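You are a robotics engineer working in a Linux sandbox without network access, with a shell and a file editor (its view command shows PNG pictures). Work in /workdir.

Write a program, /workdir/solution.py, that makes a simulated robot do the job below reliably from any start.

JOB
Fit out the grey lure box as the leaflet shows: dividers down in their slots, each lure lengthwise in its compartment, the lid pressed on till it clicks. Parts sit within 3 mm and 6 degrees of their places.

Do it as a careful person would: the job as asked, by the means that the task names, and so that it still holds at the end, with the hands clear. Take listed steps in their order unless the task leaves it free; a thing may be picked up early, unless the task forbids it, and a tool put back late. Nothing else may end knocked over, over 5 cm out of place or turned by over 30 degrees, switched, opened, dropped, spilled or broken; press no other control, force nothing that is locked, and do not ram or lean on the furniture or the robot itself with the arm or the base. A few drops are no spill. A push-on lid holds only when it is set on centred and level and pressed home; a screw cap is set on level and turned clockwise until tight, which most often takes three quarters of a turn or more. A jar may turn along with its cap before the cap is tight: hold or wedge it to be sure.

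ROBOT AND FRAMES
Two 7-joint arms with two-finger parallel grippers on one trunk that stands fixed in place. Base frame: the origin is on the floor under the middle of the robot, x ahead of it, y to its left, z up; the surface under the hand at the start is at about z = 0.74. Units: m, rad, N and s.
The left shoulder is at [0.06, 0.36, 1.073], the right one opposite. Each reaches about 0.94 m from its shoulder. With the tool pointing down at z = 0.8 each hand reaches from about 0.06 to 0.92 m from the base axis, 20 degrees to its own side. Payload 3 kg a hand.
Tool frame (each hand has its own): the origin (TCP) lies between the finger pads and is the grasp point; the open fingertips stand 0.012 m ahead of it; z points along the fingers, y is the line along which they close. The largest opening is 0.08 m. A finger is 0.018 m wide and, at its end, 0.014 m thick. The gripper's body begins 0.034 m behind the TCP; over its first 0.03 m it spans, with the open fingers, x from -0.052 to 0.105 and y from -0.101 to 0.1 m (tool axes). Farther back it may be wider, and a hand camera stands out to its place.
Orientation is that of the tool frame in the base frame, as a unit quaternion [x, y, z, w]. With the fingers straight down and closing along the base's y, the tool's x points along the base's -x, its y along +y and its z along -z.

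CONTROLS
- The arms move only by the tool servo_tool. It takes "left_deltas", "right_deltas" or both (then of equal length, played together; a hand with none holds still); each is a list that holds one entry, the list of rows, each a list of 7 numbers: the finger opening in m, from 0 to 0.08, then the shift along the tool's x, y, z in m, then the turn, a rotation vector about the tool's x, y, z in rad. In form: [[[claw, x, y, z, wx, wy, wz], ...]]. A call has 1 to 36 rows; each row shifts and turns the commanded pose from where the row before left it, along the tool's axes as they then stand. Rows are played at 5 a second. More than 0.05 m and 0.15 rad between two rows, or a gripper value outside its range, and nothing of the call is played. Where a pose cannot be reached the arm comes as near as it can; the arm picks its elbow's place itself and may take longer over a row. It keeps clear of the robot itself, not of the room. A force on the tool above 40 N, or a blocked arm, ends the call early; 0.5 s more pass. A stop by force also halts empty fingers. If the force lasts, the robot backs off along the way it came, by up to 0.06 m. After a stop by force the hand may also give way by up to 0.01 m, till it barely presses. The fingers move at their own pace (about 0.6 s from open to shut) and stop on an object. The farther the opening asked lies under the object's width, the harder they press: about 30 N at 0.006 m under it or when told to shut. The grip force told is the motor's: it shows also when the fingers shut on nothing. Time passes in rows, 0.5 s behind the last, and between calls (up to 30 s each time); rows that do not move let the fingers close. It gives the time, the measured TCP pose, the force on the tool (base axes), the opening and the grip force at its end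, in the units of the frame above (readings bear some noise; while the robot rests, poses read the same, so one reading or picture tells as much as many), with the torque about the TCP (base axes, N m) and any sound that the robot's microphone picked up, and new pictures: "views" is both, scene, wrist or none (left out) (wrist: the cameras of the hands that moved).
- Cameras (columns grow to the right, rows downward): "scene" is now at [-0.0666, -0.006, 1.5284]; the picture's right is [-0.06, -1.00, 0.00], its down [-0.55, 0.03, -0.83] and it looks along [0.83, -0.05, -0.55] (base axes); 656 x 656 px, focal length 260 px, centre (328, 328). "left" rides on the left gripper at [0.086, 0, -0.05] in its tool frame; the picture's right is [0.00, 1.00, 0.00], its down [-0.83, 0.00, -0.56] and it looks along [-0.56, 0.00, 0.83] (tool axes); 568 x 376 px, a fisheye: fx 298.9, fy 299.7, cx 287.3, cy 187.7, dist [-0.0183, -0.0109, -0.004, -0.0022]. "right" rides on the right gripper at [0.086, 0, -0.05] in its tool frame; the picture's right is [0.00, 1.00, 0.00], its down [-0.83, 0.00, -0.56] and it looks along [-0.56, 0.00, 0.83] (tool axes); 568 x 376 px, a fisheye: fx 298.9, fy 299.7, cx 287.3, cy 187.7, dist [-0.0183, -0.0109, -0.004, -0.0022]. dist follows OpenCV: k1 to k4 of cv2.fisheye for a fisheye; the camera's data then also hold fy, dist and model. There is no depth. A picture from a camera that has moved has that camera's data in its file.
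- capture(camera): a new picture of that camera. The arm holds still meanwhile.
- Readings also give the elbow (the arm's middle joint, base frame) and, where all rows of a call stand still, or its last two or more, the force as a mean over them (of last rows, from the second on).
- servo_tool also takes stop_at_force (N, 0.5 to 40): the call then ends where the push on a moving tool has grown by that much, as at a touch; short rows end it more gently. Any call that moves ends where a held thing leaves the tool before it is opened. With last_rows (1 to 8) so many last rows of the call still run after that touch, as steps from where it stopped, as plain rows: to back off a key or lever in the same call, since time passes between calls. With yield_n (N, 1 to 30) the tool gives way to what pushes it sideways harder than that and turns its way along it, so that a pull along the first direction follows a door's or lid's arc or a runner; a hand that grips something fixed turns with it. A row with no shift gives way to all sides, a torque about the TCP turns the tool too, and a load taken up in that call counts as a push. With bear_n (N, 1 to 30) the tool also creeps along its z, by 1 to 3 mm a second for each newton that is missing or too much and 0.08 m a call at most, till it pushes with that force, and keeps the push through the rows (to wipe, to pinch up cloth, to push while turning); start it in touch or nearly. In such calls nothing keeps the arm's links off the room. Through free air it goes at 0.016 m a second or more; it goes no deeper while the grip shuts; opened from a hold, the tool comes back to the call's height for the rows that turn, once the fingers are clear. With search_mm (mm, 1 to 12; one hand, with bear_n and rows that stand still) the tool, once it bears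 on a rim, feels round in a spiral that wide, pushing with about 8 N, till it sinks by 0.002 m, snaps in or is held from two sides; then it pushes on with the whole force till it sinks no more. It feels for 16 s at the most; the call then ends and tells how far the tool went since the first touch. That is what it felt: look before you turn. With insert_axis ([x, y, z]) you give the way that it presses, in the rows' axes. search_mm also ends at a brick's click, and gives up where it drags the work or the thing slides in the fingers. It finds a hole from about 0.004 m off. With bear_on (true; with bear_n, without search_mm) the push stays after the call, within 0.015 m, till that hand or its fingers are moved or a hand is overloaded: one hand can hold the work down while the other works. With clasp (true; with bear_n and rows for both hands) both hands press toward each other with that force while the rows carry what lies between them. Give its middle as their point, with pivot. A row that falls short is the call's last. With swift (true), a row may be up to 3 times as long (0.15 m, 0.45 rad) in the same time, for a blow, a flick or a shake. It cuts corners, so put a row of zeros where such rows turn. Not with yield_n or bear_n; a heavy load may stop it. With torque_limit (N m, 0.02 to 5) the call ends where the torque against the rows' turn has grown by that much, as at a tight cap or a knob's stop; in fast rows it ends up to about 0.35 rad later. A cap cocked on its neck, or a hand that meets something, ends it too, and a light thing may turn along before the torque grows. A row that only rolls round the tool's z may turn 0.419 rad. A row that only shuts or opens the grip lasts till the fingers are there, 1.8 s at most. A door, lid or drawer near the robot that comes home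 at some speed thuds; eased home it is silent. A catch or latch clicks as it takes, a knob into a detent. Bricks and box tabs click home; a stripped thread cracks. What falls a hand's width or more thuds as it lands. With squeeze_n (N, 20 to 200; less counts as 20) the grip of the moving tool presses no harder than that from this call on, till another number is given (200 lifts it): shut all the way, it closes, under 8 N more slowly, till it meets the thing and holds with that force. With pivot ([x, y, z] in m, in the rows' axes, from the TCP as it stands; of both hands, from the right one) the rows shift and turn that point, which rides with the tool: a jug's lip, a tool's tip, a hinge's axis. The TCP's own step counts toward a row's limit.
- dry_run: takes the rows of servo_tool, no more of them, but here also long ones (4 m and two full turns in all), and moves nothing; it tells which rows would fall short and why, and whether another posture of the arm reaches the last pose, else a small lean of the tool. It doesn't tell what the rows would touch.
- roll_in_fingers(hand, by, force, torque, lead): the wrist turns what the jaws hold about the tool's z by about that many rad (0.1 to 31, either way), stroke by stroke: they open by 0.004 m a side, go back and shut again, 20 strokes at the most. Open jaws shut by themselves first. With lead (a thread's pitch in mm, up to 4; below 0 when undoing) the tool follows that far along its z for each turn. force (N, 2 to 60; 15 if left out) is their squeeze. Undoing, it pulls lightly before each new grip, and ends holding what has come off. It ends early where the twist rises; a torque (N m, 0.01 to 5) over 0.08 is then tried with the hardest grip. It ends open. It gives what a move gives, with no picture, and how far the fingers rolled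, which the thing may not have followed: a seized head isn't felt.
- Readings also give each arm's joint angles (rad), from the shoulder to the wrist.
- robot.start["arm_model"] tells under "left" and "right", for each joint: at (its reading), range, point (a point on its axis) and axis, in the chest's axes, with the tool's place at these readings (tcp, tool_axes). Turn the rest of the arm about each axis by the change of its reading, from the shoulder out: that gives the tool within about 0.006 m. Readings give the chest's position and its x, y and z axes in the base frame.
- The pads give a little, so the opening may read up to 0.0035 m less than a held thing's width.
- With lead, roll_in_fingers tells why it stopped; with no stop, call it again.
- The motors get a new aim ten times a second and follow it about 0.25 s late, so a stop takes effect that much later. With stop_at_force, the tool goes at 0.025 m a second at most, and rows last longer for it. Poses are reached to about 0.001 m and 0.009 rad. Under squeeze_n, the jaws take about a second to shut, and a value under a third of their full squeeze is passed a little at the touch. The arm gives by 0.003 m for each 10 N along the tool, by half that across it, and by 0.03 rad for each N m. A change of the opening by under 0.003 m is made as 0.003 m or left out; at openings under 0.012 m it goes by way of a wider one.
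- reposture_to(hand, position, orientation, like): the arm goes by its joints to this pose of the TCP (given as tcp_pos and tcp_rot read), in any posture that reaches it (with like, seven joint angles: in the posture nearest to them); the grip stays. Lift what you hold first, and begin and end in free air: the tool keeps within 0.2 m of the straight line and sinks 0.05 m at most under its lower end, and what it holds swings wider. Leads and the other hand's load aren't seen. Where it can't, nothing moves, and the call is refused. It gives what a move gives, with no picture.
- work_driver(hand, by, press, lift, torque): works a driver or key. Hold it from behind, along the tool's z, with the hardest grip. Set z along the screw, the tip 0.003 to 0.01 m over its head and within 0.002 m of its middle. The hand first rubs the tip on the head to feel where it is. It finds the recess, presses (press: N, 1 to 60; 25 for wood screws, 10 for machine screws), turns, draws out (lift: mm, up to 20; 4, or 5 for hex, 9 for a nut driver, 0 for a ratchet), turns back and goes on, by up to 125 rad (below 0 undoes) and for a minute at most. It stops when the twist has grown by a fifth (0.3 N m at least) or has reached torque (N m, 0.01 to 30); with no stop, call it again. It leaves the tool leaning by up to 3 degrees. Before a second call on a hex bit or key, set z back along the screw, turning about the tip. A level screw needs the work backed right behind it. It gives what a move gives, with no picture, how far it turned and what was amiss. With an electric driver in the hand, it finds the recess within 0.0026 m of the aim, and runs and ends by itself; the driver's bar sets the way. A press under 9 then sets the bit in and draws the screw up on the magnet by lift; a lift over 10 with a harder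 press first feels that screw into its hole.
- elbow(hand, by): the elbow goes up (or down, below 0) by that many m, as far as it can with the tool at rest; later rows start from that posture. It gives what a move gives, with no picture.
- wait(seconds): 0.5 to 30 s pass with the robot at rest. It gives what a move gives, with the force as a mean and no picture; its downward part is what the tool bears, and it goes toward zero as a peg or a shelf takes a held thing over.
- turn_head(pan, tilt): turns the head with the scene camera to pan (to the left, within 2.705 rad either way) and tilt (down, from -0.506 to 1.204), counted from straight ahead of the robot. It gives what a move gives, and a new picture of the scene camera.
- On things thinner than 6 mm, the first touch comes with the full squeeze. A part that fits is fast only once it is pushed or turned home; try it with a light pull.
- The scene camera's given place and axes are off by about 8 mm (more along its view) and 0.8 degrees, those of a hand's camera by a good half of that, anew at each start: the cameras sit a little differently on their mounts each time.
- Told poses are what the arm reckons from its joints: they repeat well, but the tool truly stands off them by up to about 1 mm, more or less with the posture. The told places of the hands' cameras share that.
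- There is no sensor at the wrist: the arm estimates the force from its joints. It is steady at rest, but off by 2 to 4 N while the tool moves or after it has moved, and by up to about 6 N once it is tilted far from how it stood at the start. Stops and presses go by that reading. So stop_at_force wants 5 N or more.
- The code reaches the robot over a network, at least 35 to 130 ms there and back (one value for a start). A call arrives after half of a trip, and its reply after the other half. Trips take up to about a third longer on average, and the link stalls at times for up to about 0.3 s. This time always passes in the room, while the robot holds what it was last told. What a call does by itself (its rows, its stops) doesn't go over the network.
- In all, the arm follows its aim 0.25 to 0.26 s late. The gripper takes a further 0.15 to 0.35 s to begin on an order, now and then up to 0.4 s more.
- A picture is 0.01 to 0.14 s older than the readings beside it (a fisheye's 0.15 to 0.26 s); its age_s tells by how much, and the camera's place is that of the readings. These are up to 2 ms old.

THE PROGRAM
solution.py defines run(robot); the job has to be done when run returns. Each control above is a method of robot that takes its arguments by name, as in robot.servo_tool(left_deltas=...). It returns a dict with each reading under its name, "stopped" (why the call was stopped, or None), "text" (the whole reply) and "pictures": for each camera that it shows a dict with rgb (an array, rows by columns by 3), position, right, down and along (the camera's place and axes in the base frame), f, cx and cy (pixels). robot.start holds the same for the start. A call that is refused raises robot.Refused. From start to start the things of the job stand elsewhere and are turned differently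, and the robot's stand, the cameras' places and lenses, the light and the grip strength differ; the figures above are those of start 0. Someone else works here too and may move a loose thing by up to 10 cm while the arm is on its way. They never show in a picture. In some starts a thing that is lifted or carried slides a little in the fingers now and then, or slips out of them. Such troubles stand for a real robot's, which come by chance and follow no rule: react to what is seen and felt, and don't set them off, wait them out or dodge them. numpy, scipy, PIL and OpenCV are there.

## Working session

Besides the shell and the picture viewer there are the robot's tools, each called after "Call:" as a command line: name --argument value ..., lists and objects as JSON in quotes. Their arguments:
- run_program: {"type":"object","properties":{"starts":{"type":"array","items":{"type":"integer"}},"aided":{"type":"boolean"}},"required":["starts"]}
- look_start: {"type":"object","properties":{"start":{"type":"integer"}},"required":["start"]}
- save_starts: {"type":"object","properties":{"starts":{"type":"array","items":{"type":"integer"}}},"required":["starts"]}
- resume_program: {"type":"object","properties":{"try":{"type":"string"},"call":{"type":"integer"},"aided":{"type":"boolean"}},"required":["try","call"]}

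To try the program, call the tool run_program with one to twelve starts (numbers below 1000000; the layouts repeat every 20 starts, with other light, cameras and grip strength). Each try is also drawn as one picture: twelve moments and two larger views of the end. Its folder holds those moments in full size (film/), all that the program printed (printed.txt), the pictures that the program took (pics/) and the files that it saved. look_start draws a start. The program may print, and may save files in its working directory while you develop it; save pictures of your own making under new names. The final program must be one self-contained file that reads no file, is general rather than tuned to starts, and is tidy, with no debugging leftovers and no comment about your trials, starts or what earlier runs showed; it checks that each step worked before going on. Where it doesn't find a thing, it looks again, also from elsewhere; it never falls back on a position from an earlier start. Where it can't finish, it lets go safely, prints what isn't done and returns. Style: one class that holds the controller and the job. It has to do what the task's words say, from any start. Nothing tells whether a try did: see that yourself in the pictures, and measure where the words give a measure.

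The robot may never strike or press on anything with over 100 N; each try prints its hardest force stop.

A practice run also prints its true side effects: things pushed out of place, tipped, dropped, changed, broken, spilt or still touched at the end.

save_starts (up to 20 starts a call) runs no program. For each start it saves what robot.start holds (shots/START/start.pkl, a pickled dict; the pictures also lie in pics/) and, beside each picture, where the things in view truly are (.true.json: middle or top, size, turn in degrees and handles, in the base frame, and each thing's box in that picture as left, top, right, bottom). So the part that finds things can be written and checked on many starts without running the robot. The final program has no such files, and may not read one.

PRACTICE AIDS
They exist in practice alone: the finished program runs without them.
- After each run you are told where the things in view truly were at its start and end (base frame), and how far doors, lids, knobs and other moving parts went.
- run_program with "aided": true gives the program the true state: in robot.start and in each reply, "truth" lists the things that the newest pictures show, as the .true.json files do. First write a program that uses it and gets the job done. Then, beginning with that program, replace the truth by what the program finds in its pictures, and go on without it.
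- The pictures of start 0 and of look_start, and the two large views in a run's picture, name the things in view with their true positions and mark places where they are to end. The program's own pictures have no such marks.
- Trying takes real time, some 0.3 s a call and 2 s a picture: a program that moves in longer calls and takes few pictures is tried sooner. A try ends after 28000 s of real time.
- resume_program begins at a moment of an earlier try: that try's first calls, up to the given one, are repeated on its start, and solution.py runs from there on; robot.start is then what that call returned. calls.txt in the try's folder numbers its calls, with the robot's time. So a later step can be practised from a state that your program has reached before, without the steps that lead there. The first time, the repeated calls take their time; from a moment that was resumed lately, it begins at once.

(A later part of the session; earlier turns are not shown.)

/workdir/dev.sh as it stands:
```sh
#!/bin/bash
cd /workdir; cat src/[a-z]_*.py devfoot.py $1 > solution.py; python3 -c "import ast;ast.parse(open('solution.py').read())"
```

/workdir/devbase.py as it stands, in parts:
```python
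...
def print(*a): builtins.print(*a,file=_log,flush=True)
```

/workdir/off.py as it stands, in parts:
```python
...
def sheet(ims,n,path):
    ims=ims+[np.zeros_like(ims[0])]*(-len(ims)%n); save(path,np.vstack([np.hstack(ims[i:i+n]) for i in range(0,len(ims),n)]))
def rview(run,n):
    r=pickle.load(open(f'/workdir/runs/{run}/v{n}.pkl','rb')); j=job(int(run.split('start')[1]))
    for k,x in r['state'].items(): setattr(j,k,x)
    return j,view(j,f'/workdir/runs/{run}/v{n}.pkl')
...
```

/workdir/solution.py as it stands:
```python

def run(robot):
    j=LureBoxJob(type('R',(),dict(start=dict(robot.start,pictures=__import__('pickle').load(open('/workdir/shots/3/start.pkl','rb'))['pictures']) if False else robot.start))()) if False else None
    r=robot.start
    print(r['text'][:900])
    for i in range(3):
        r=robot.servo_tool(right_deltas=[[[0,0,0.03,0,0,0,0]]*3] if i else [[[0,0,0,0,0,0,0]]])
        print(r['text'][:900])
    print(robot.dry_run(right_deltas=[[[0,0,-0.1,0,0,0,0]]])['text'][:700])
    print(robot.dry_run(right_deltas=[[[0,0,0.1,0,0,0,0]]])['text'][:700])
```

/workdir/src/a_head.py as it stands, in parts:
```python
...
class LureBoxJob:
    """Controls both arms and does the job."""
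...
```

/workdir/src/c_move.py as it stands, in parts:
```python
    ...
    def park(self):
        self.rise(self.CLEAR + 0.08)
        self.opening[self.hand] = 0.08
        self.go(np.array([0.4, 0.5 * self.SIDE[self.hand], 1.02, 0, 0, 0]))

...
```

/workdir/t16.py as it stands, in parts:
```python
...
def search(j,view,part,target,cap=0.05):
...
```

Call:
resume_program --try "026_start3" --call 180

```text
start 3: the program ran to its end; ended at 240 s after 5 calls; force stops 0; side effects: lure pink is still touched; picture: runs/027_start3/film.png
truly, at the start (base frame, m): orange divider middle [0.508, -0.165, 0.771], turned -90.0 degrees; orange divider middle [0.508, -0.207, 0.771], turned -90.0 degrees; orange divider middle [0.508, -0.249, 0.771], turned -90.0 degrees; orange divider middle [0.508, -0.291, 0.771], turned -90.0 degrees; green minnow lure middle [0.63, -0.195, 0.762], turned -76.0 degrees; blue minnow lure middle [0.705, 0.06, 0.762], turned -76.0 degrees; pink popper lure middle [0.575, -0.195, 0.763], turned -88.0 degrees; purple pencil lure middle [0.705, -0.07, 0.762], turned -76.0 degrees; red crankbait lure middle [0.575, -0.305, 0.763], turned -81.0 degrees; yellow crankbait lure middle [0.725, 0.17, 0.763], turned -81.0 degrees; black crankbait lure middle [0.685, -0.195, 0.763], turned -81.0 degrees; clear lid middle [0.58, 0.252, 0.767], turned -90.0 degrees; grey lure box middle [0.575, 0.0, 0.771], turned -90.0 degrees; lure packing board middle [0.62, 0.0, 0.753], turned -90.0 degrees; lure box leaflet middle [0.919, -0.03, 0.873], turned -82.0 degrees
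truly, at the end (base frame, m): orange divider middle [0.53, 0.035, 0.772], turned -90.0 degrees; orange divider middle [0.53, -0.034, 0.772], turned -90.0 degrees; orange divider middle [0.619, 0.0, 0.772], turned -90.0 degrees; orange divider middle [0.575, 0.0, 0.772], turned -90.0 degrees; green minnow lure middle [0.625, 0.046, 0.768], turned -13.0 degrees; blue minnow lure middle [0.619, -0.056, 0.766], turned -139.0 degrees; pink popper lure middle [0.665, 0.162, 0.812], turned -90.0 degrees; purple pencil lure middle [0.575, -0.05, 0.766], turned -141.0 degrees; red crankbait lure middle [0.575, -0.305, 0.763], turned -78.0 degrees; yellow crankbait lure middle [0.725, 0.17, 0.763], turned -78.0 degrees; black crankbait lure middle [0.529, -0.072, 0.767], turned -113.0 degrees; clear lid middle [0.58, 0.252, 0.767], turned -90.0 degrees; lure packing board middle [0.62, 0.0, 0.753], turned -90.0 degrees; grey lure box middle [0.575, 0.0, 0.771], turned -90.0 degrees; lure box leaflet middle [0.919, -0.03, 0.873], turned -82.0 degrees
ght_ft_torque: [-0.36, 0.02, -0.06]
right_finger_gap: 0.0204
right_grip_force: 23.0
right_joint angles: [0.81, 1.424, -0.483, 0.45, 0.494, 1.312, -0.967]
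right_elbow: [0.3109, -0.1531, 1.0468]
right joints allow a turn about the tool's z of: [0.0, 0.0]
chest position: [0.0, -0.0001, 1.0733]
chest axes: [[1.0, 0.0, 0.0], [0.0, 1.0, 0.0], [0.0, 0.0, 1.0]]
head pan, tilt: [0.007, 0.866]
time_s: 238.9
left_tcp_pos: [0.4004, 0.5011, 1.0187]
left_tcp_rot: [0.0, 1.0, -0.003, 0.0]
left_force: [1.0, 0.7, -0.6]
left_ft_torque: [-0.11, 0.12, 0.18]
left_finger_gap: 0.0799
left_grip_force: 0.0
left_joint angles: [-0.086, -0.511, -0.311, 2.702, -0.18, 0.941, -0.251]
left_elbow: [-0.028, 0.3781, 1.3871]
right_tcp_pos: [0.6671, 0.1518, 0.8155]
right_tcp_rot: [-0.704, 0.71, -0.003, -0.001]
right_force: [2.0, 1.5, 0.3]
right_ft_torque: [-0.21, 0.2, 0.03]
right_finger_gap: 0.0204
right_grip_force: 23.0
right_joint angles: [0.747, 1.599, -0.749, 0.11, 0.747, 1.464, -0.888]
right_elbow: [0.329, -0.1879, 1.004]
right hand out of reach, approached as far as the arm can: row 1 (row 1: joint 4 at its end (1 is at the shoulder); short by 0.011 m and 0.0 rad)
right joints allow a turn about the tool's z of: [2.967, -2.618]
chest position: [-0.0001, -0.0001, 1.0733]
chest axes: [[1.0, 0.0, 0.0]
time_s: 239.7
left_tcp_pos: [0.4005, 0.5011, 1.0187]
left_tcp_rot: [0.0, 1.0, -0.003, 0.0]
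left_force: [1.1, 0.8, -0.7]
left_ft_torque: [-0.13, 0.13, 0.17]
left_finger_gap: 0.0799
left_grip_force: 0.2
left_joint angles: [-0.086, -0.511, -0.311, 2.702, -0.18, 0.941, -0.251]
left_elbow: [-0.028, 0.3781, 1.3871]
right_tcp_pos: [0.665, 0.1525, 0.8147]
right_tcp_rot: [-0.704, 0.71, -0.001, -0.003]
right_force: [3.6, 0.7, -1.5]
right_ft_torque: [-0.05, 0.31, 0.01]
right_finger_gap: 0.0204
right_grip_force: 23.0
right_joint angles: [0.752, 1.6, -0.82, 0.112, 0.826, 1.471, -0.892]
right_elbow: [0.3312, -0.1901, 1.0071]
right hand out of reach, approached as far as the arm can: row 1 (row 1: joint 4 at its end (1 is at the shoulder); short by 0.028 m and 0.0 rad)
right joints allow a turn about the tool's z of: [2.967, -2.618]
chest position: [0.0, -0.0001, 1.0733]
chest axes: [[1.0, 0.0, 0.0], [
right hand would fall short: row 1 (row 1: the arm is stretched; short by 0.086 m and 0.0 rad; no clear posture reaches the last pose from here)
right hand would fall short: row 1 (row 1: joint 4 at its end (1 is at the shoulder); short by 0.098 m and 0.0 rad; another posture of the arm reaches the last pose)
```

```bash
cd /workdir && f(){ echo "== $1 $2"; grep -A$3 -m1 "^> pack_lure ($2" runs/026_start$1/log.txt | cut -c1-200 | grep -v see_box; }; f 4 black 9; f 8 pink 9; f 11 green 9; f 3 green 9; echo; grep -B3 -A6 'left the tool' runs/026_start{9,11}/log.txt | cut -d: -f2- | cut -c1-190 | grep 'play\|find \|pick_up'; grep -A12 -m1 'make_room' runs/026_start12/log.txt | cut -c1-150; cat > t30.py <<'E'
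from off import *
import re
ims=[]
for run,name in (('026_start4','black'),('026_start8','pink'),('026_start11','green'),('026_start3','green')):
    n=int(re.search(r'packed_lure \(v(\d+), '+name,open(f'runs/{run}/log.txt').read())[1])
    for k in (n-1,n): ims.append(np.clip(rview(run,k)[1].rgb,0,255).astype(np.uint8))
sheet(ims,2,'v/o.png')
E
python3 t30.py
```

```text
== 4 black
> pack_lure (black) t 158.0 left
 - find (black) = [ 112.1 -194.5  763.   -89.3] 
 - pick_up (black, [ 112.1 -194.5  763.   -89.3]) = [ 111.3 -192.6  763.   -90.8] gap 0.0234
 - seat_in_hand (v44, black, [   -6.6     0.6     3.6 -3141.6]) = ([   -6.8     1.2     3.6 -3141.6], 0.641) TRUE est-true [-2.   2.5  0. ] rel.box [ 112. -196.] yaw -6.0 tilt 90 z [0.754, 0.772]
 - seat_in_hand (v45, black, [   -6.8     1.2     3.6 -3141.6]) = ([   -6.8    -1.4     3.6 -3141.6], 0.463) TRUE est-true [ 1.1  1.8 -0.2] rel.box [-44. -73.] yaw -19.0 tilt 90 z [0.802, 0.821]
 - packed_lure (v46, black) = None 
< pack_lure  = False 
> pack_lure (black) t 185.1 right
== 8 pink
> pack_lure (pink) t 233.8 left
 - find (pink) = [   2.  -193.7  763.5  -89.8] 
 - pick_up (pink, [   2.  -193.7  763.5  -89.8]) = [   0.7 -195.1  763.5  -89. ] gap 0.0204
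 - seat_in_hand (v59, pink, [10.2 -0.3  3.7 -0. ]) = ([11.6 -1.5  3.7 -0. ], 0.5096) TRUE est-true [-1.9  1.  -0.5] rel.box [   1. -195.] yaw 175.0 tilt 90 z [0.754, 0.773]
 - seat_in_hand (v60, pink, [11.6 -1.5  3.7 -0. ]) = ([12.3  2.7  3.7 -0. ], 0.236) TRUE est-true [  2.5 -34.4  12.6] rel.box [ 0. 89.] yaw -90.0 tilt 81 z [0.783, 0.815]
 - packed_lure (v61, pink) = [  5.6  67.4 768.3 -95.9] err [ 5.4 14.4 -0.  -5.7] TRUE est-true [  4.7  -0.8 -12.7] rel.box [ 1. 68.] yaw 90.0 tilt 108 z [0.758, 0.803]
< pack_lure  = True 
> pack_lure (red) t 259.3 left
== 11 green
> pack_lure (green) t 427.5 right
 - find (green) = [  58.6 -196.   762.   -89.4] 
 - pick_up (green, [  58.6 -196.   762.   -89.4]) = [  57.3 -195.4  762.   -90.5] gap 0.0201
 - seat_in_hand (v94, green, [10.4 -0.3  5.2  0. ]) = ([10.8 -1.2  5.2  0. ], 0.5798) TRUE est-true [-0.9  1.3  0. ] rel.box [  57. -196.] yaw -166.0 tilt 90 z [0.754, 0.771]
 - seat_in_hand (v95, green, [10.8 -1.2  5.2  0. ]) = ([ 9.9 -0.9  5.2  0. ], 0.6671) TRUE est-true [-1.3 -0.7 -0.3] rel.box [45. 53.] yaw -166.0 tilt 90 z [0.801, 0.818]
 - packed_lure (v96, green) = None 
< pack_lure  = False 
> pack_lure (green) t 457.6 left
== 3 green
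> pack_lure (green) t 198.3 right
 - find (green) = [  55.6 -195.7  762.   -89.9] 
 - pick_up (green, [  55.6 -195.7  762.   -89.9]) = [  54.5 -194.4  762.   -90.3] gap 0.0203
 - seat_in_hand (v52, green, [  -10.5     0.2     5.  -3141.6]) = ([  -11.7     0.6     5.  -3141.6], 0.6585) TRUE est-true [-0.9  2.1  0. ] rel.box [  55. -195.] yaw -135.0 tilt 90 z [0.754, 0.77]
 - seat_in_hand (v53, green, [  -11.7     0.6     5.  -3141.6]) = ([  -11.6     0.7     5.  -3141.6], 0.5718) TRUE est-true [-0.7  1.8 -0.4] rel.box [45. 53.] yaw -171.0 tilt 90 z [0.803, 0.819]
 - packed_lure (v54, green) = [ 51.   46.3 765.5 256.4] err [  6.3  -6.5  -0.  346.8] TRUE est-true [ 0.1 -0.1 -2.5] rel.box [50. 46.] yaw -13.0 tilt 90 z [0.756, 0.78]
< pack_lure  = True 
> pack_lure (pink) t 220.1 right

runs/026_start9/log.txt- - find (purple) = [127.7 -71.3 762.5 -88.5] 
runs/026_start9/log.txt- - pick_up (purple, [127.7 -71.3 762.5 -88.5]) = [126.7 -71.8 762.5 -88.3] gap 0.0182
 * play stopped in row 4 (left hand): the held thing left the tool; the commanded pose is now the measured one [] [ 110.  -168.3  813.8  -89.5    0.4    0.2] 0.0
runs/026_start11/log.txt- - find (purple) = [128.6 -70.7 762.5 -88.5] 
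runs/026_start11/log.txt- - pick_up (purple, [128.6 -70.7 762.5 -88.5]) = [128.5 -71.1 762.5 -88.4] gap 0.0185
 * play stopped in row 4 (left hand): the held thing left the tool; the commanded pose is now the measured one [] [ 108.1 -167.7  815.3  -89.8    0.1   -0.1] 0.0
runs/026_start11/log.txt- - find (purple) = [ 116.1 -116.9  762.5  -88.9] 
runs/026_start11/log.txt- - find (blue) = [132.8  59.8 762.  -90.1] 
runs/026_start11/log.txt- - pick_up (blue, [132.8  59.8 762.  -90.1]) = [132.9  59.  762.  -90.2] gap 0.0201
 * play stopped in row 3 (left hand): the held thing left the tool; the commanded pose is now the measured one [] [113.6 -47.4 815.8 -89.8  -0.2   0.1] 0.0
 > make_room (purple, [ 92.6 -37.9 762.5 -86.7]) t 144.8 left
  - freeing_push (purple, [ 92.6 -37.9 762.5 -86.7]) = (0.24, [562.4  58.3 756. ], [  2.3 -39.9   0. ], 0) 
  > push ([539.9  51.6 779.6], [-25.2  -0.2   0. ], 0.08) t 144.8 left
   - lower (0.7916, 6, 0.015) = False at [ 81.    0.4 791.1   0.1   0.   -0.3] F [-0.6, -0.8, 1.4] 
  > find_box () t 153.4 left
  < find_box  = v37 
< pack_lure  = False 
> pack_lure (purple) t 155.5 left
 - find (purple) = [118.2 -34.9 762.5 -86.7] 
 - pick_up (purple, [118.2 -34.9 762.5 -86.7]) = [116.4 -36.  762.5 -86.6] gap 0.0184
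 - seat_in_hand (v40, purple, [ 4.6 -0.   4.5  0. ]) = ([ 5.1 -0.6  4.5  0. ], 0.5808) TRUE est-true [ 0.1 -0.  -0.5] rel.box [116. -36.] yaw 4.0 tilt
 - see_box (v41) = None [448.   49.7 789.1] yaw 0.13 TRUE est-true [1.  0.7 1.1] rel.box 
 - seat_in_hand (v41, purple, [ 5.1 -0.6  4.5  0. ]) = ([ 5.3 -0.7  4.5  0. ], 0.6852) TRUE est-true [0.4 0.3 0.1] rel.box [  0. -53.] yaw -3.0 tilt 9
```

View /workdir/v/o.png

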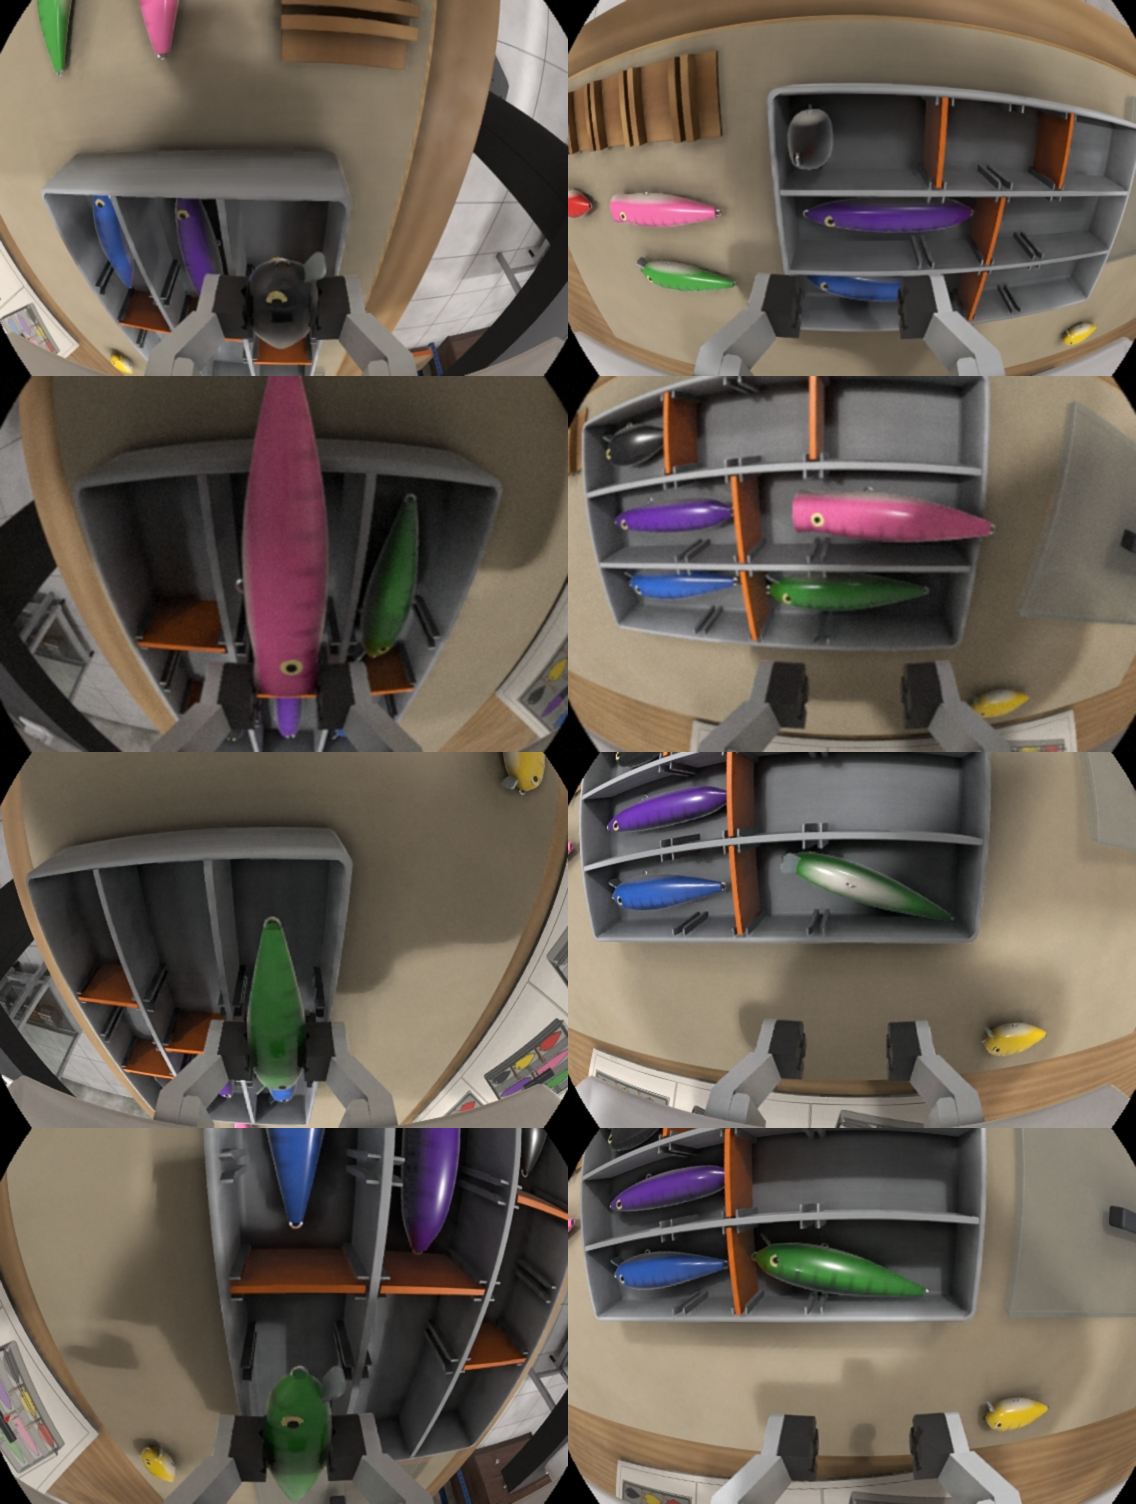

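```bash
cd /workdir && cat > x4.py <<'E'

def run(robot):
    j=LureBoxJob(robot)
    for j.hand in ('right','left'): j.park()
    for h,s in (('left',1),('right',-1)):
        j.hand=h
        for x,y in ((0.38,0.3),(0.38,0.05),(0.38,-0.2),(0.55,0.3),(0.55,0),(0.55,-0.2),(0.72,0.1)):
            j.go(np.array([x,y*s,0.9,0,0,0])); t=[l for l in j.reading['text'].split('\n') if 'allow a turn' in l]
            d=[]
            for a in (90,-90,135,-135):
                r=robot.dry_run(**{h+'_deltas':[[[0.08,0,0,0,0,0,-np.radians(a)]]]})['text']; d.append((a,'short' not in r))
            print(h,x,y*s,j.reading[h+'_joint angles'],t[0].split(':')[1] if t else '',d)
        j.park()
E
./dev.sh x4.py; grep -n 'capture' runs/026_start11/calls.txt | sed -n 96p; grep -n 'capture' runs/026_start4/calls.txt | sed -n 46p; grep -n 'capture' runs/026_start8/calls.txt | sed -n 61p
```

```text
326:326 457.7 s capture
145:145 185.1 s capture
198:198 259.4 s capture
```

Call:
run_program --starts '[1]' --aided true

```text
start 1: the program ran to its end; ended at 55 s after 74 calls; force stops 0; side effects: none; picture: runs/028_start1/film.png
truly, at the start (base frame, m): orange divider middle [0.558, -0.015, 0.771], turned -90.0 degrees; orange divider middle [0.558, -0.057, 0.771], turned -90.0 degrees; orange divider middle [0.558, -0.099, 0.771], turned -90.0 degrees; orange divider middle [0.558, -0.141, 0.771], turned -90.0 degrees; green minnow lure middle [0.68, -0.045, 0.762], turned -75.0 degrees; blue minnow lure middle [0.755, 0.21, 0.762], turned -75.0 degrees; pink popper lure middle [0.625, -0.045, 0.763], turned -88.0 degrees; purple pencil lure middle [0.755, 0.08, 0.762], turned -74.0 degrees; red crankbait lure middle [0.625, -0.155, 0.763], turned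 -80.0 degrees; yellow crankbait lure middle [0.775, 0.32, 0.763], turned -80.0 degrees; black crankbait lure middle [0.735, -0.045, 0.763], turned -80.0 degrees; clear lid middle [0.605, 0.495, 0.767], turned 104.0 degrees; grey lure box middle [0.625, 0.15, 0.771], turned -90.0 degrees; lure packing board middle [0.67, 0.15, 0.753], turned -90.0 degrees
truly, at the end (base frame, m): orange divider middle [0.558, -0.015, 0.771], turned -90.0 degrees; orange divider middle [0.558, -0.057, 0.771], turned -90.0 degrees; orange divider middle [0.558, -0.099, 0.771], turned -90.0 degrees; orange divider middle [0.558, -0.141, 0.771], turned -90.0 degrees; green minnow lure middle [0.68, -0.045, 0.762], turned -75.0 degrees; blue minnow lure middle [0.755, 0.21, 0.762], turned -75.0 degrees; pink popper lure middle [0.625, -0.045, 0.763], turned -88.0 degrees; purple pencil lure middle [0.755, 0.08, 0.762], turned -74.0 degrees; red crankbait lure middle [0.625, -0.155, 0.763], turned -80.0 degrees; yellow crankbait lure middle [0.775, 0.32, 0.763], turned -80.0 degrees; black crankbait lure middle [0.735, -0.045, 0.763], turned -80.0 degrees; clear lid middle [0.605, 0.495, 0.767], turned 104.0 degrees
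left 0.38 0.3 [0.119, -0.335, 0.079, 2.953, 0.049, 0.522, 0.15]  [4.538, -2.618] [(90, True), (-90, True), (135, True), (-135, True)]
left 0.38 0.05 [0.335, 0.003, 0.436, 2.576, -0.005, 0.562, 0.775]  [4.363, -1.222] [(90, True), (-90, True), (135, False), (-135, True)]
left 0.38 -0.2 [0.658, 0.536, 0.431, 1.833, -0.291, 0.834, 1.236]  [5.236, -1.047] [(90, True), (-90, True), (135, False), (-135, True)]
left 0.55 0.3 [-0.047, 0.126, 0.164, 2.416, -0.03, 0.602, 0.141]  [3.84, -1.92] [(90, True), (-90, True), (135, True), (-135, True)]
left 0.55 0 [0.351, 0.415, 0.297, 1.995, -0.173, 0.754, 0.747]  [4.887, -1.396] [(90, True), (-90, True), (135, False), (-135, True)]
left 0.55 -0.2 [0.634, 0.822, 0.309, 1.312, -0.26, 1.045, 0.976]  [4.887, -1.222] [(90, True), (-90, True), (135, False), (-135, True)]
left 0.72 0.1 [0.187, 0.688, 0.234, 1.529, -0.183, 0.944, 0.48]  [4.538, -1.92] [(90, True), (-90, True), (135, False), (-135, True)]
right 0.38 -0.3 [0.154, -0.335, 0.038, 2.953, 0.024, 0.522, 0.171]  [2.618, -4.538] [(90, True), (-90, True), (135, True), (-135, True)]
right 0.38 -0.05 [0.377, 0.002, 0.393, 2.58, -0.002, 0.562, 0.773]  [1.222, -4.363] [(90, True), (-90, True), (135, True), (-135, False)]
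right 0.38 0.2 [0.684, 0.529, 0.401, 1.834, -0.271, 0.834, 1.222]  [1.047, -5.236] [(90, True), (-90, True), (135, True), (-135, False)]
right 0.55 -0.3 [-0.014, 0.127, 0.131, 2.421, -0.021, 0.593, 0.133]  [1.92, -3.84] [(90, True), (-90, True), (135, True), (-135, True)]
right 0.55 0 [0.377, 0.412, 0.269, 1.993, -0.154, 0.756, 0.737]  [2.094, -4.887] [(90, True), (-90, True), (135, True), (-135, False)]
right 0.55 0.2 [0.668, 0.819, 0.26, 1.307, -0.218, 1.042, 0.96]  [1.222, -4.887] [(90, True), (-90, True), (135, True), (-135, False)]
right 0.72 -0.1 [0.227, 0.691, 0.187, 1.517, -0.15, 0.949, 0.457]  [1.92, -4.538] [(90, True), (-90, True), (135, True), (-135, False)]
```

```bash
cd /workdir && cat dev.sh && cat ed.py && wc -l src/*.py && cat src/a_head.py src/b_geo.py
```

```text
#!/bin/bash
cd /workdir; cat src/[a-z]_*.py devfoot.py $1 > solution.py; python3 -c "import ast;ast.parse(open('solution.py').read())"
def sub(f,a,b,n=1):
    s=open('src/'+f).read(); assert s.count(a)>=1,(f,a); open('src/'+f,'w').write(s.replace(a,b) if n==0 else s.replace(a,b,n))
def block(f,a,b,new):
    s=open('src/'+f).read(); i=s.index(a); k=s.index(b,i+1) if b else len(s); open('src/'+f,'w').write(s[:i]+new+s[k:])
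   95 src/a_head.py
   78 src/b_geo.py
   70 src/c_move.py
  365 src/d_pic.py
   79 src/e_find.py
  168 src/f_hand.py
  171 src/g_job.py
 1026 total
"""Fits out the grey lure box as its leaflet shows: dividers, then lures, then the lid.

Lengths are in m and angles in rad. The pose of a hand is (x, y, z, yaw, pitch, roll), with all
angles zero for fingers that point down and close along y. The pose of a thing is (x, y, z, yaw).
"""
from types import SimpleNamespace

import cv2
import numpy as np
from scipy.ndimage import gaussian_filter1d
from scipy.optimize import least_squares
from scipy.spatial.transform import Rotation

MM = 0.001
DEG = np.pi / 180


class LureBoxJob:
    """Controls both arms and does the job."""

    # The robot.
    SIDE = {"left": 1, "right": -1}
    SHOULDER = np.array([0.06, 0.36])
    FINGERTIP = 12 * MM
    FINGERS_DOWN = np.diag([-1.0, 1.0, -1.0])
    EASY_REACH = 0.74

    # The table, the packing board on it and the box. The box's pose is the middle of its rim.
    TABLE = 0.74
    BOARD = np.array([300, 750, 14]) * MM
    BOX = np.array([135, 216, 34]) * MM
    BOX_DEPTH = 30 * MM
    RIM = TABLE + BOARD[2] + BOX[2]
    CLEAR = RIM + 27 * MM
    RIM_X, RIB_X, RIM_Y = 66.5 * MM, 22.2 * MM, 107 * MM
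    DIVIDER = np.array([40, 3, 29]) * MM
    DIVIDER_CORNER = 16.8 * MM
    LID = np.array([222, 141]) * MM
    HANDLE = np.array([75, 13.3, 14]) * MM

    # The leaflet's plan, in mm from the middle of the box. All lures head to the box's -y.
    SLOTS = [(-44.5, -35.3), (-44.5, 35.3), (0, 0), (44.5, 0)]
    LURES = {
        "purple": ("pencil", (0, -53)),
        "blue": ("minnow", (44.5, -53)),
        "black": ("crankbait", (-44.5, -70.7)),
        "green": ("minnow", (44.5, 53)),
        "pink": ("popper", (0, 53)),
        "red": ("crankbait", (-44.5, 70.7)),
        "yellow": ("crankbait", (-44.5, 0)),
    }

    # Lures on their side, in mm: height, where to grip, and half widths from tail to head.
    SHAPES = {
        "minnow": (16, 10, {-42.5: 2, -34: 4.3, -24: 6.7, -14: 8.6, -4: 9.8, 6: 10.4, 16: 10.5,
                            26: 9.6, 34: 7.6, 39: 5, 43.5: 2}),
        "popper": (19, 10, {-43.5: 1.5, -33.5: 4.8, -23.5: 7.3, -13.5: 9.1, -3.5: 10.2, 6.5: 10.5,
                            16.5: 10.4, 31.5: 10.1, 44.5: 10}),
        "pencil": (17, 5, {-44: 2.5, -38: 5.5, -30: 8, -18: 9.2, 2: 9.4, 17: 8.6, 30: 6.9,
                           40: 4.3, 46.5: 1.5}),
        "crankbait": (18, 6, {-27: 1.5, -19: 5.5, -9: 9.3, 1: 11.5, 8: 12, 16: 10.8, 22: 8,
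                              26.5: 3.5}),
    }
    CRANKBAIT_EYE = np.array([21.5, 2.5, 6]) * MM

    # Paints: hue and its spread in degrees, the least and the full saturation.
    PAINTS = {
        "green": (117, 35, 0.10, 0.50),
        "blue": (221, 20, 0.12, 0.60),
        "purple": (266, 20, 0.10, 0.55),
        "pink": (333, 19, 0.10, 0.45),
        "red": (1, 11, 0.20, 0.70),
        "yellow": (48, 11, 0.28, 0.68),
        "orange": (23, 10, 0.55, 0.80),
        "eye": (50, 14, 0.12, 0.30),
    }

    def __init__(self, robot):
        self.robot = robot
        self.reading = robot.start
        self.hand = "left"
        self.opening = {hand: 0.08 for hand in self.SIDE}
        self.mount = {hand: self.told_mount(hand) for hand in self.SIDE}
        self.balance = {}
        self.calibrated = set()
        self.parts = {name: self.lure_model(name) for name in self.LURES}
        self.parts["divider"] = self.divider_model()
        self.parts["lid"] = self.handle_model()
        self.box = None
        self.board = None
        self.rack = []
        self.seen = {}
        self.taken_from = None
        self.box_home = None

    # ------------------------------------------------------------------ geometry

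    @staticmethod
    def wrap(angle, period=2 * np.pi):
        return (angle + period / 2) % period - period / 2

    @staticmethod
    def place(pose, points):
        """Takes points from a thing's own frame to the base frame."""
        cos, sin = np.cos(pose[3]), np.sin(pose[3])
        return np.asarray(points) @ [[cos, sin, 0], [-sin, cos, 0], [0, 0, 1]] + pose[:3]

    @staticmethod
    def local(pose, points):
        """Takes points from the base frame to a thing's own frame."""
        cos, sin = np.cos(pose[3]), np.sin(pose[3])
        return (np.asarray(points) - pose[:3]) @ [[cos, -sin, 0], [sin, cos, 0], [0, 0, 1]]

    def covers(self, pose, size, points, margin=0.0):
        """Tells which points lie over a rectangle of that size."""
        return (np.abs(self.local(pose, points)[..., :2]) < np.asarray(size[:2]) / 2 + margin).all(-1)

    @staticmethod
    def grid(xs, ys, zs):
        return np.stack(np.meshgrid(xs, ys, zs, indexing="ij"), -1).reshape(-1, 3)

    def corners(self, size):
        return self.grid(*([-half, half] for half in size / 2))

    def axes(self, pose):
        return Rotation.from_euler("ZYX", pose[3:]).as_matrix() @ self.FINGERS_DOWN

    def from_tool(self, pose, points):
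        return np.asarray(points) @ self.axes(pose).T + pose[:3]

    def to_tool(self, pose, points):
        return (np.asarray(points) - pose[:3]) @ self.axes(pose)

    # A part's model holds: its paint, points that span its outline, its size, the height of its
    # middle over what it lies on, the height under which it is hidden, the point to grip it at,
    # the opening to come with, and the range of the gap between fingers that hold it.

    def lure_model(self, name):
        """The painted part of a lure's body, head along +x, without its pale belly at -y."""
        height, grip, widths = self.SHAPES[self.LURES[name][0]]
        along, half = np.array(list(widths.items()), float).T
        turn = np.linspace(-2.5, 2.5, 21)
        points = np.stack([np.outer(along, np.ones_like(turn)), np.outer(half, np.cos(turn)),
                           np.outer(half, np.sin(turn)) * height / 2 / half.max()], -1)
        size = np.array([np.ptp(along), 2 * half.max(), height]) * MM
        return SimpleNamespace(paint=name, points=points.reshape(-1, 3) * MM, size=size,
                               middle=size[2] / 2, hidden=-np.inf, grip=[grip * MM, 0, self.FINGERTIP + MM - size[2] / 2],
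                               opening=36 * MM, gaps=(12 * MM, 27 * MM), least_fit=0.3)

    def divider_model(self):
        """A divider as it stands in the rack, whose rails hide its foot."""
        return SimpleNamespace(paint="orange", points=self.corners(self.DIVIDER), size=self.DIVIDER,
                               middle=17.5 * MM, hidden=-4.5 * MM, grip=[0, 0, 11.5 * MM],
                               opening=20 * MM, gaps=(1 * MM, 4 * MM), least_fit=0.3)

    def handle_model(self):
        """The black handle in the middle of the clear lid."""
        return SimpleNamespace(paint="black", points=self.corners(self.HANDLE), size=self.HANDLE,
                               middle=18.3 * MM, hidden=-np.inf, grip=[0, 0, 6.7 * MM],
                               opening=40 * MM, gaps=(11 * MM, 16 * MM), least_fit=0.75)

    def goal_of(self, name):
        """The pose in which a lure is to lie in the box."""
        height = self.parts[name].middle - self.BOX_DEPTH
        spot = self.place(self.box, [*np.array(self.LURES[name][1]) * MM, height])
        return np.r_[spot, self.box[3] - np.pi / 2]

    def slot_pose(self, slot, box=None):
        """The pose of a divider that is down in its slot."""
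        box = self.box if box is None else box
        height = self.DIVIDER[2] / 2 - self.BOX_DEPTH
        return np.r_[self.place(box, [*np.array(slot) * MM, height]), box[3]]
```

```bash
cd /workdir && cat src/c_move.py src/e_find.py
```

```text
    # ------------------------------------------------------------------ moving

    def pose(self, hand=None):
        hand = hand or self.hand
        axes = Rotation.from_quat(self.reading[hand + "_tcp_rot"]).as_matrix() @ self.FINGERS_DOWN
        return np.r_[self.reading[hand + "_tcp_pos"], Rotation.from_matrix(axes).as_euler("ZYX")]

    def gap(self):
        return self.reading[self.hand + "_finger_gap"]

    def play(self, steps, **options):
        """Plays steps of the working hand and one that stands still; gives why it stopped, or None."""
        rows = [[self.opening[self.hand], *map(float, step)] for step in [*steps, np.zeros(6)]]
        for first in range(0, len(rows), 36):
            deltas = {self.hand + "_deltas": [rows[first:first + 36]]}
            self.reading = self.robot.servo_tool(**deltas, **options)
            if self.reading["stopped"]:
                break
        return self.reading["stopped"]

    def move(self, goal, step=0.04, **options):
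        """Moves straight to a pose; gives why it stopped, or None."""
        way = goal - self.pose()
        count = int(max(np.linalg.norm(way[:3]) / step, np.abs(way[3:]).sum() / 0.14)) + 1
        poses = np.linspace(self.pose(), goal, count + 1)
        return self.play([np.r_[self.to_tool(start, end[:3]),
                                Rotation.from_matrix(self.axes(start).T @ self.axes(end)).as_rotvec()]
                          for start, end in zip(poses, poses[1:])], **options)

    def go(self, goal):
        """Moves through free air, where any stop is a trouble."""
        stop = self.move(goal)
        if stop:
            raise RuntimeError(stop)

    def at_height(self, height, pose=None):
        pose = self.pose() if pose is None else pose
        return np.r_[pose[:2], height, pose[3:]]

    def rise(self, height=CLEAR):
        if self.pose()[2] < height - 2 * MM:
            self.go(self.at_height(height))

    def lower(self, height, force, step=4 * MM):
        """Sinks to a height or till the force has grown by so much; tells whether it met something."""
        return bool(self.move(self.at_height(height), step, stop_at_force=force))

    def set_fingers(self, opening):
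        self.opening[self.hand] = float(min(opening, 0.08))
        self.play([])

    def holding(self):
        return self.opening[self.hand] == 0 and self.gap() > 0.8 * MM

    def park(self):
        self.rise(self.CLEAR + 0.08)
        self.opening[self.hand] = 0.08
        self.go(np.array([0.4, 0.5 * self.SIDE[self.hand], 1.02, 0, 0, 0]))

    def use(self, *spots):
        """Changes hands if the other one reaches these spots and the working one barely does."""
        reach = {hand: max(np.linalg.norm(spot[:2] - self.SHOULDER * [1, side]) for spot in spots)
                 for hand, side in self.SIDE.items()}
        best = min(reach, key=reach.get)
        if best != self.hand and reach[self.hand] > self.EASY_REACH:
            self.park()
            self.hand = best
            if best not in self.balance:
                self.find_box()

    # ------------------------------------------------------------------ looking for things

    def look_at(self, spot, height, back, pitch=0.0):
        """Takes a picture from so high over a spot and so far towards the robot."""
        pose = np.array([0, 0, 0, 0, pitch, 0])
        pose[:3] = spot[:3] + [-back, 0, height] - self.from_tool(pose, self.mount[self.hand][:3])
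        self.go(pose)
        return self.look()

    def look_into_box(self, spot):
        """Looks steeply down at a spot in the box, and notes where the box is."""
        view = self.look_at(self.at_height(self.RIM, spot), 0.12, 0.03, 12 * DEG)
        self.see_box(view)
        return view

    def see_box(self, view):
        box = self.fit_box(view, self.at_height(self.RIM, self.box))
        if box is None:
            raise RuntimeError("the box is not where it was last seen")
        self.box = box

    def find_box(self):
        """Finds the box from high up; gives that picture. On first use it calibrates the camera."""
        self.opening[self.hand] = 0.08
        spots = [] if self.box is None else [self.box[:2]]
        for spot in spots + [(0.48, 0.05), (0.58, -0.1), (0.58, 0.2), (0.4, -0.15), (0.4, 0.25)]:
            view = self.look_at(np.r_[spot, self.RIM], 0.29, 0.15)
            fresh = self.hand not in self.balance
            if fresh:
                self.place_camera(view)
                view = self.look()
            box = self.spot_box(view)
            if box is not None:
                break
        else:
            raise RuntimeError("the box is not in sight")
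        self.box = box
        if self.hand not in self.calibrated:
            views = [self.look_at(box, 0.15, 0.07, 12 * DEG), self.look_at(box, 0.13, 0.14, -12 * DEG),
                     self.look_at(box, 0.29, 0.14)]
            self.refine_camera(views, box)
            self.calibrated.add(self.hand)
            view = views[-1]
            self.see_box(view)
        return view

    def note_parts(self, view, spot, radius):
        """Notes where a picture shows the lid and the loose lures, so far round a spot."""
        for name in ["lid", *self.LURES]:
            for pose in self.loose_parts(view, name)[:1]:
                if np.linalg.norm((pose - spot)[:2]) < radius:
                    self.seen[name] = pose

    def look_closely(self, name):
        """Looks steeply down at the place where a loose part was last seen; gives its pose or None."""
        for _ in range(3):
            spot = self.seen[name]
            self.use(spot)
            view = self.look_at(spot, 0.17, 0.06, 8 * DEG)
            self.note_parts(view, spot, 0.18)
            found = self.loose_parts(view, name)
            if not found:
                return None
            self.seen[name] = min(found, key=lambda pose: np.linalg.norm((pose - spot)[:2]))
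            if np.linalg.norm((self.seen[name] - spot)[:2]) < 0.05:
                return self.seen[name]
        return None

    def find(self, name):
        """Looks for a loose part where it was last seen, then from higher up all over the board."""
        if name in self.seen and self.look_closely(name) is not None:
            return self.seen[name]
        for spot in self.place(self.board, self.grid([0, 0.1], [0, -0.22, 0.22], [0])):
            self.use(spot)
            for pose in self.loose_parts(self.look_at(spot, 0.28, 0.12), name)[:2]:
                self.seen[name] = pose
                if self.look_closely(name) is not None:
                    return self.seen[name]
        raise RuntimeError(f"no loose {name} is in sight")
```

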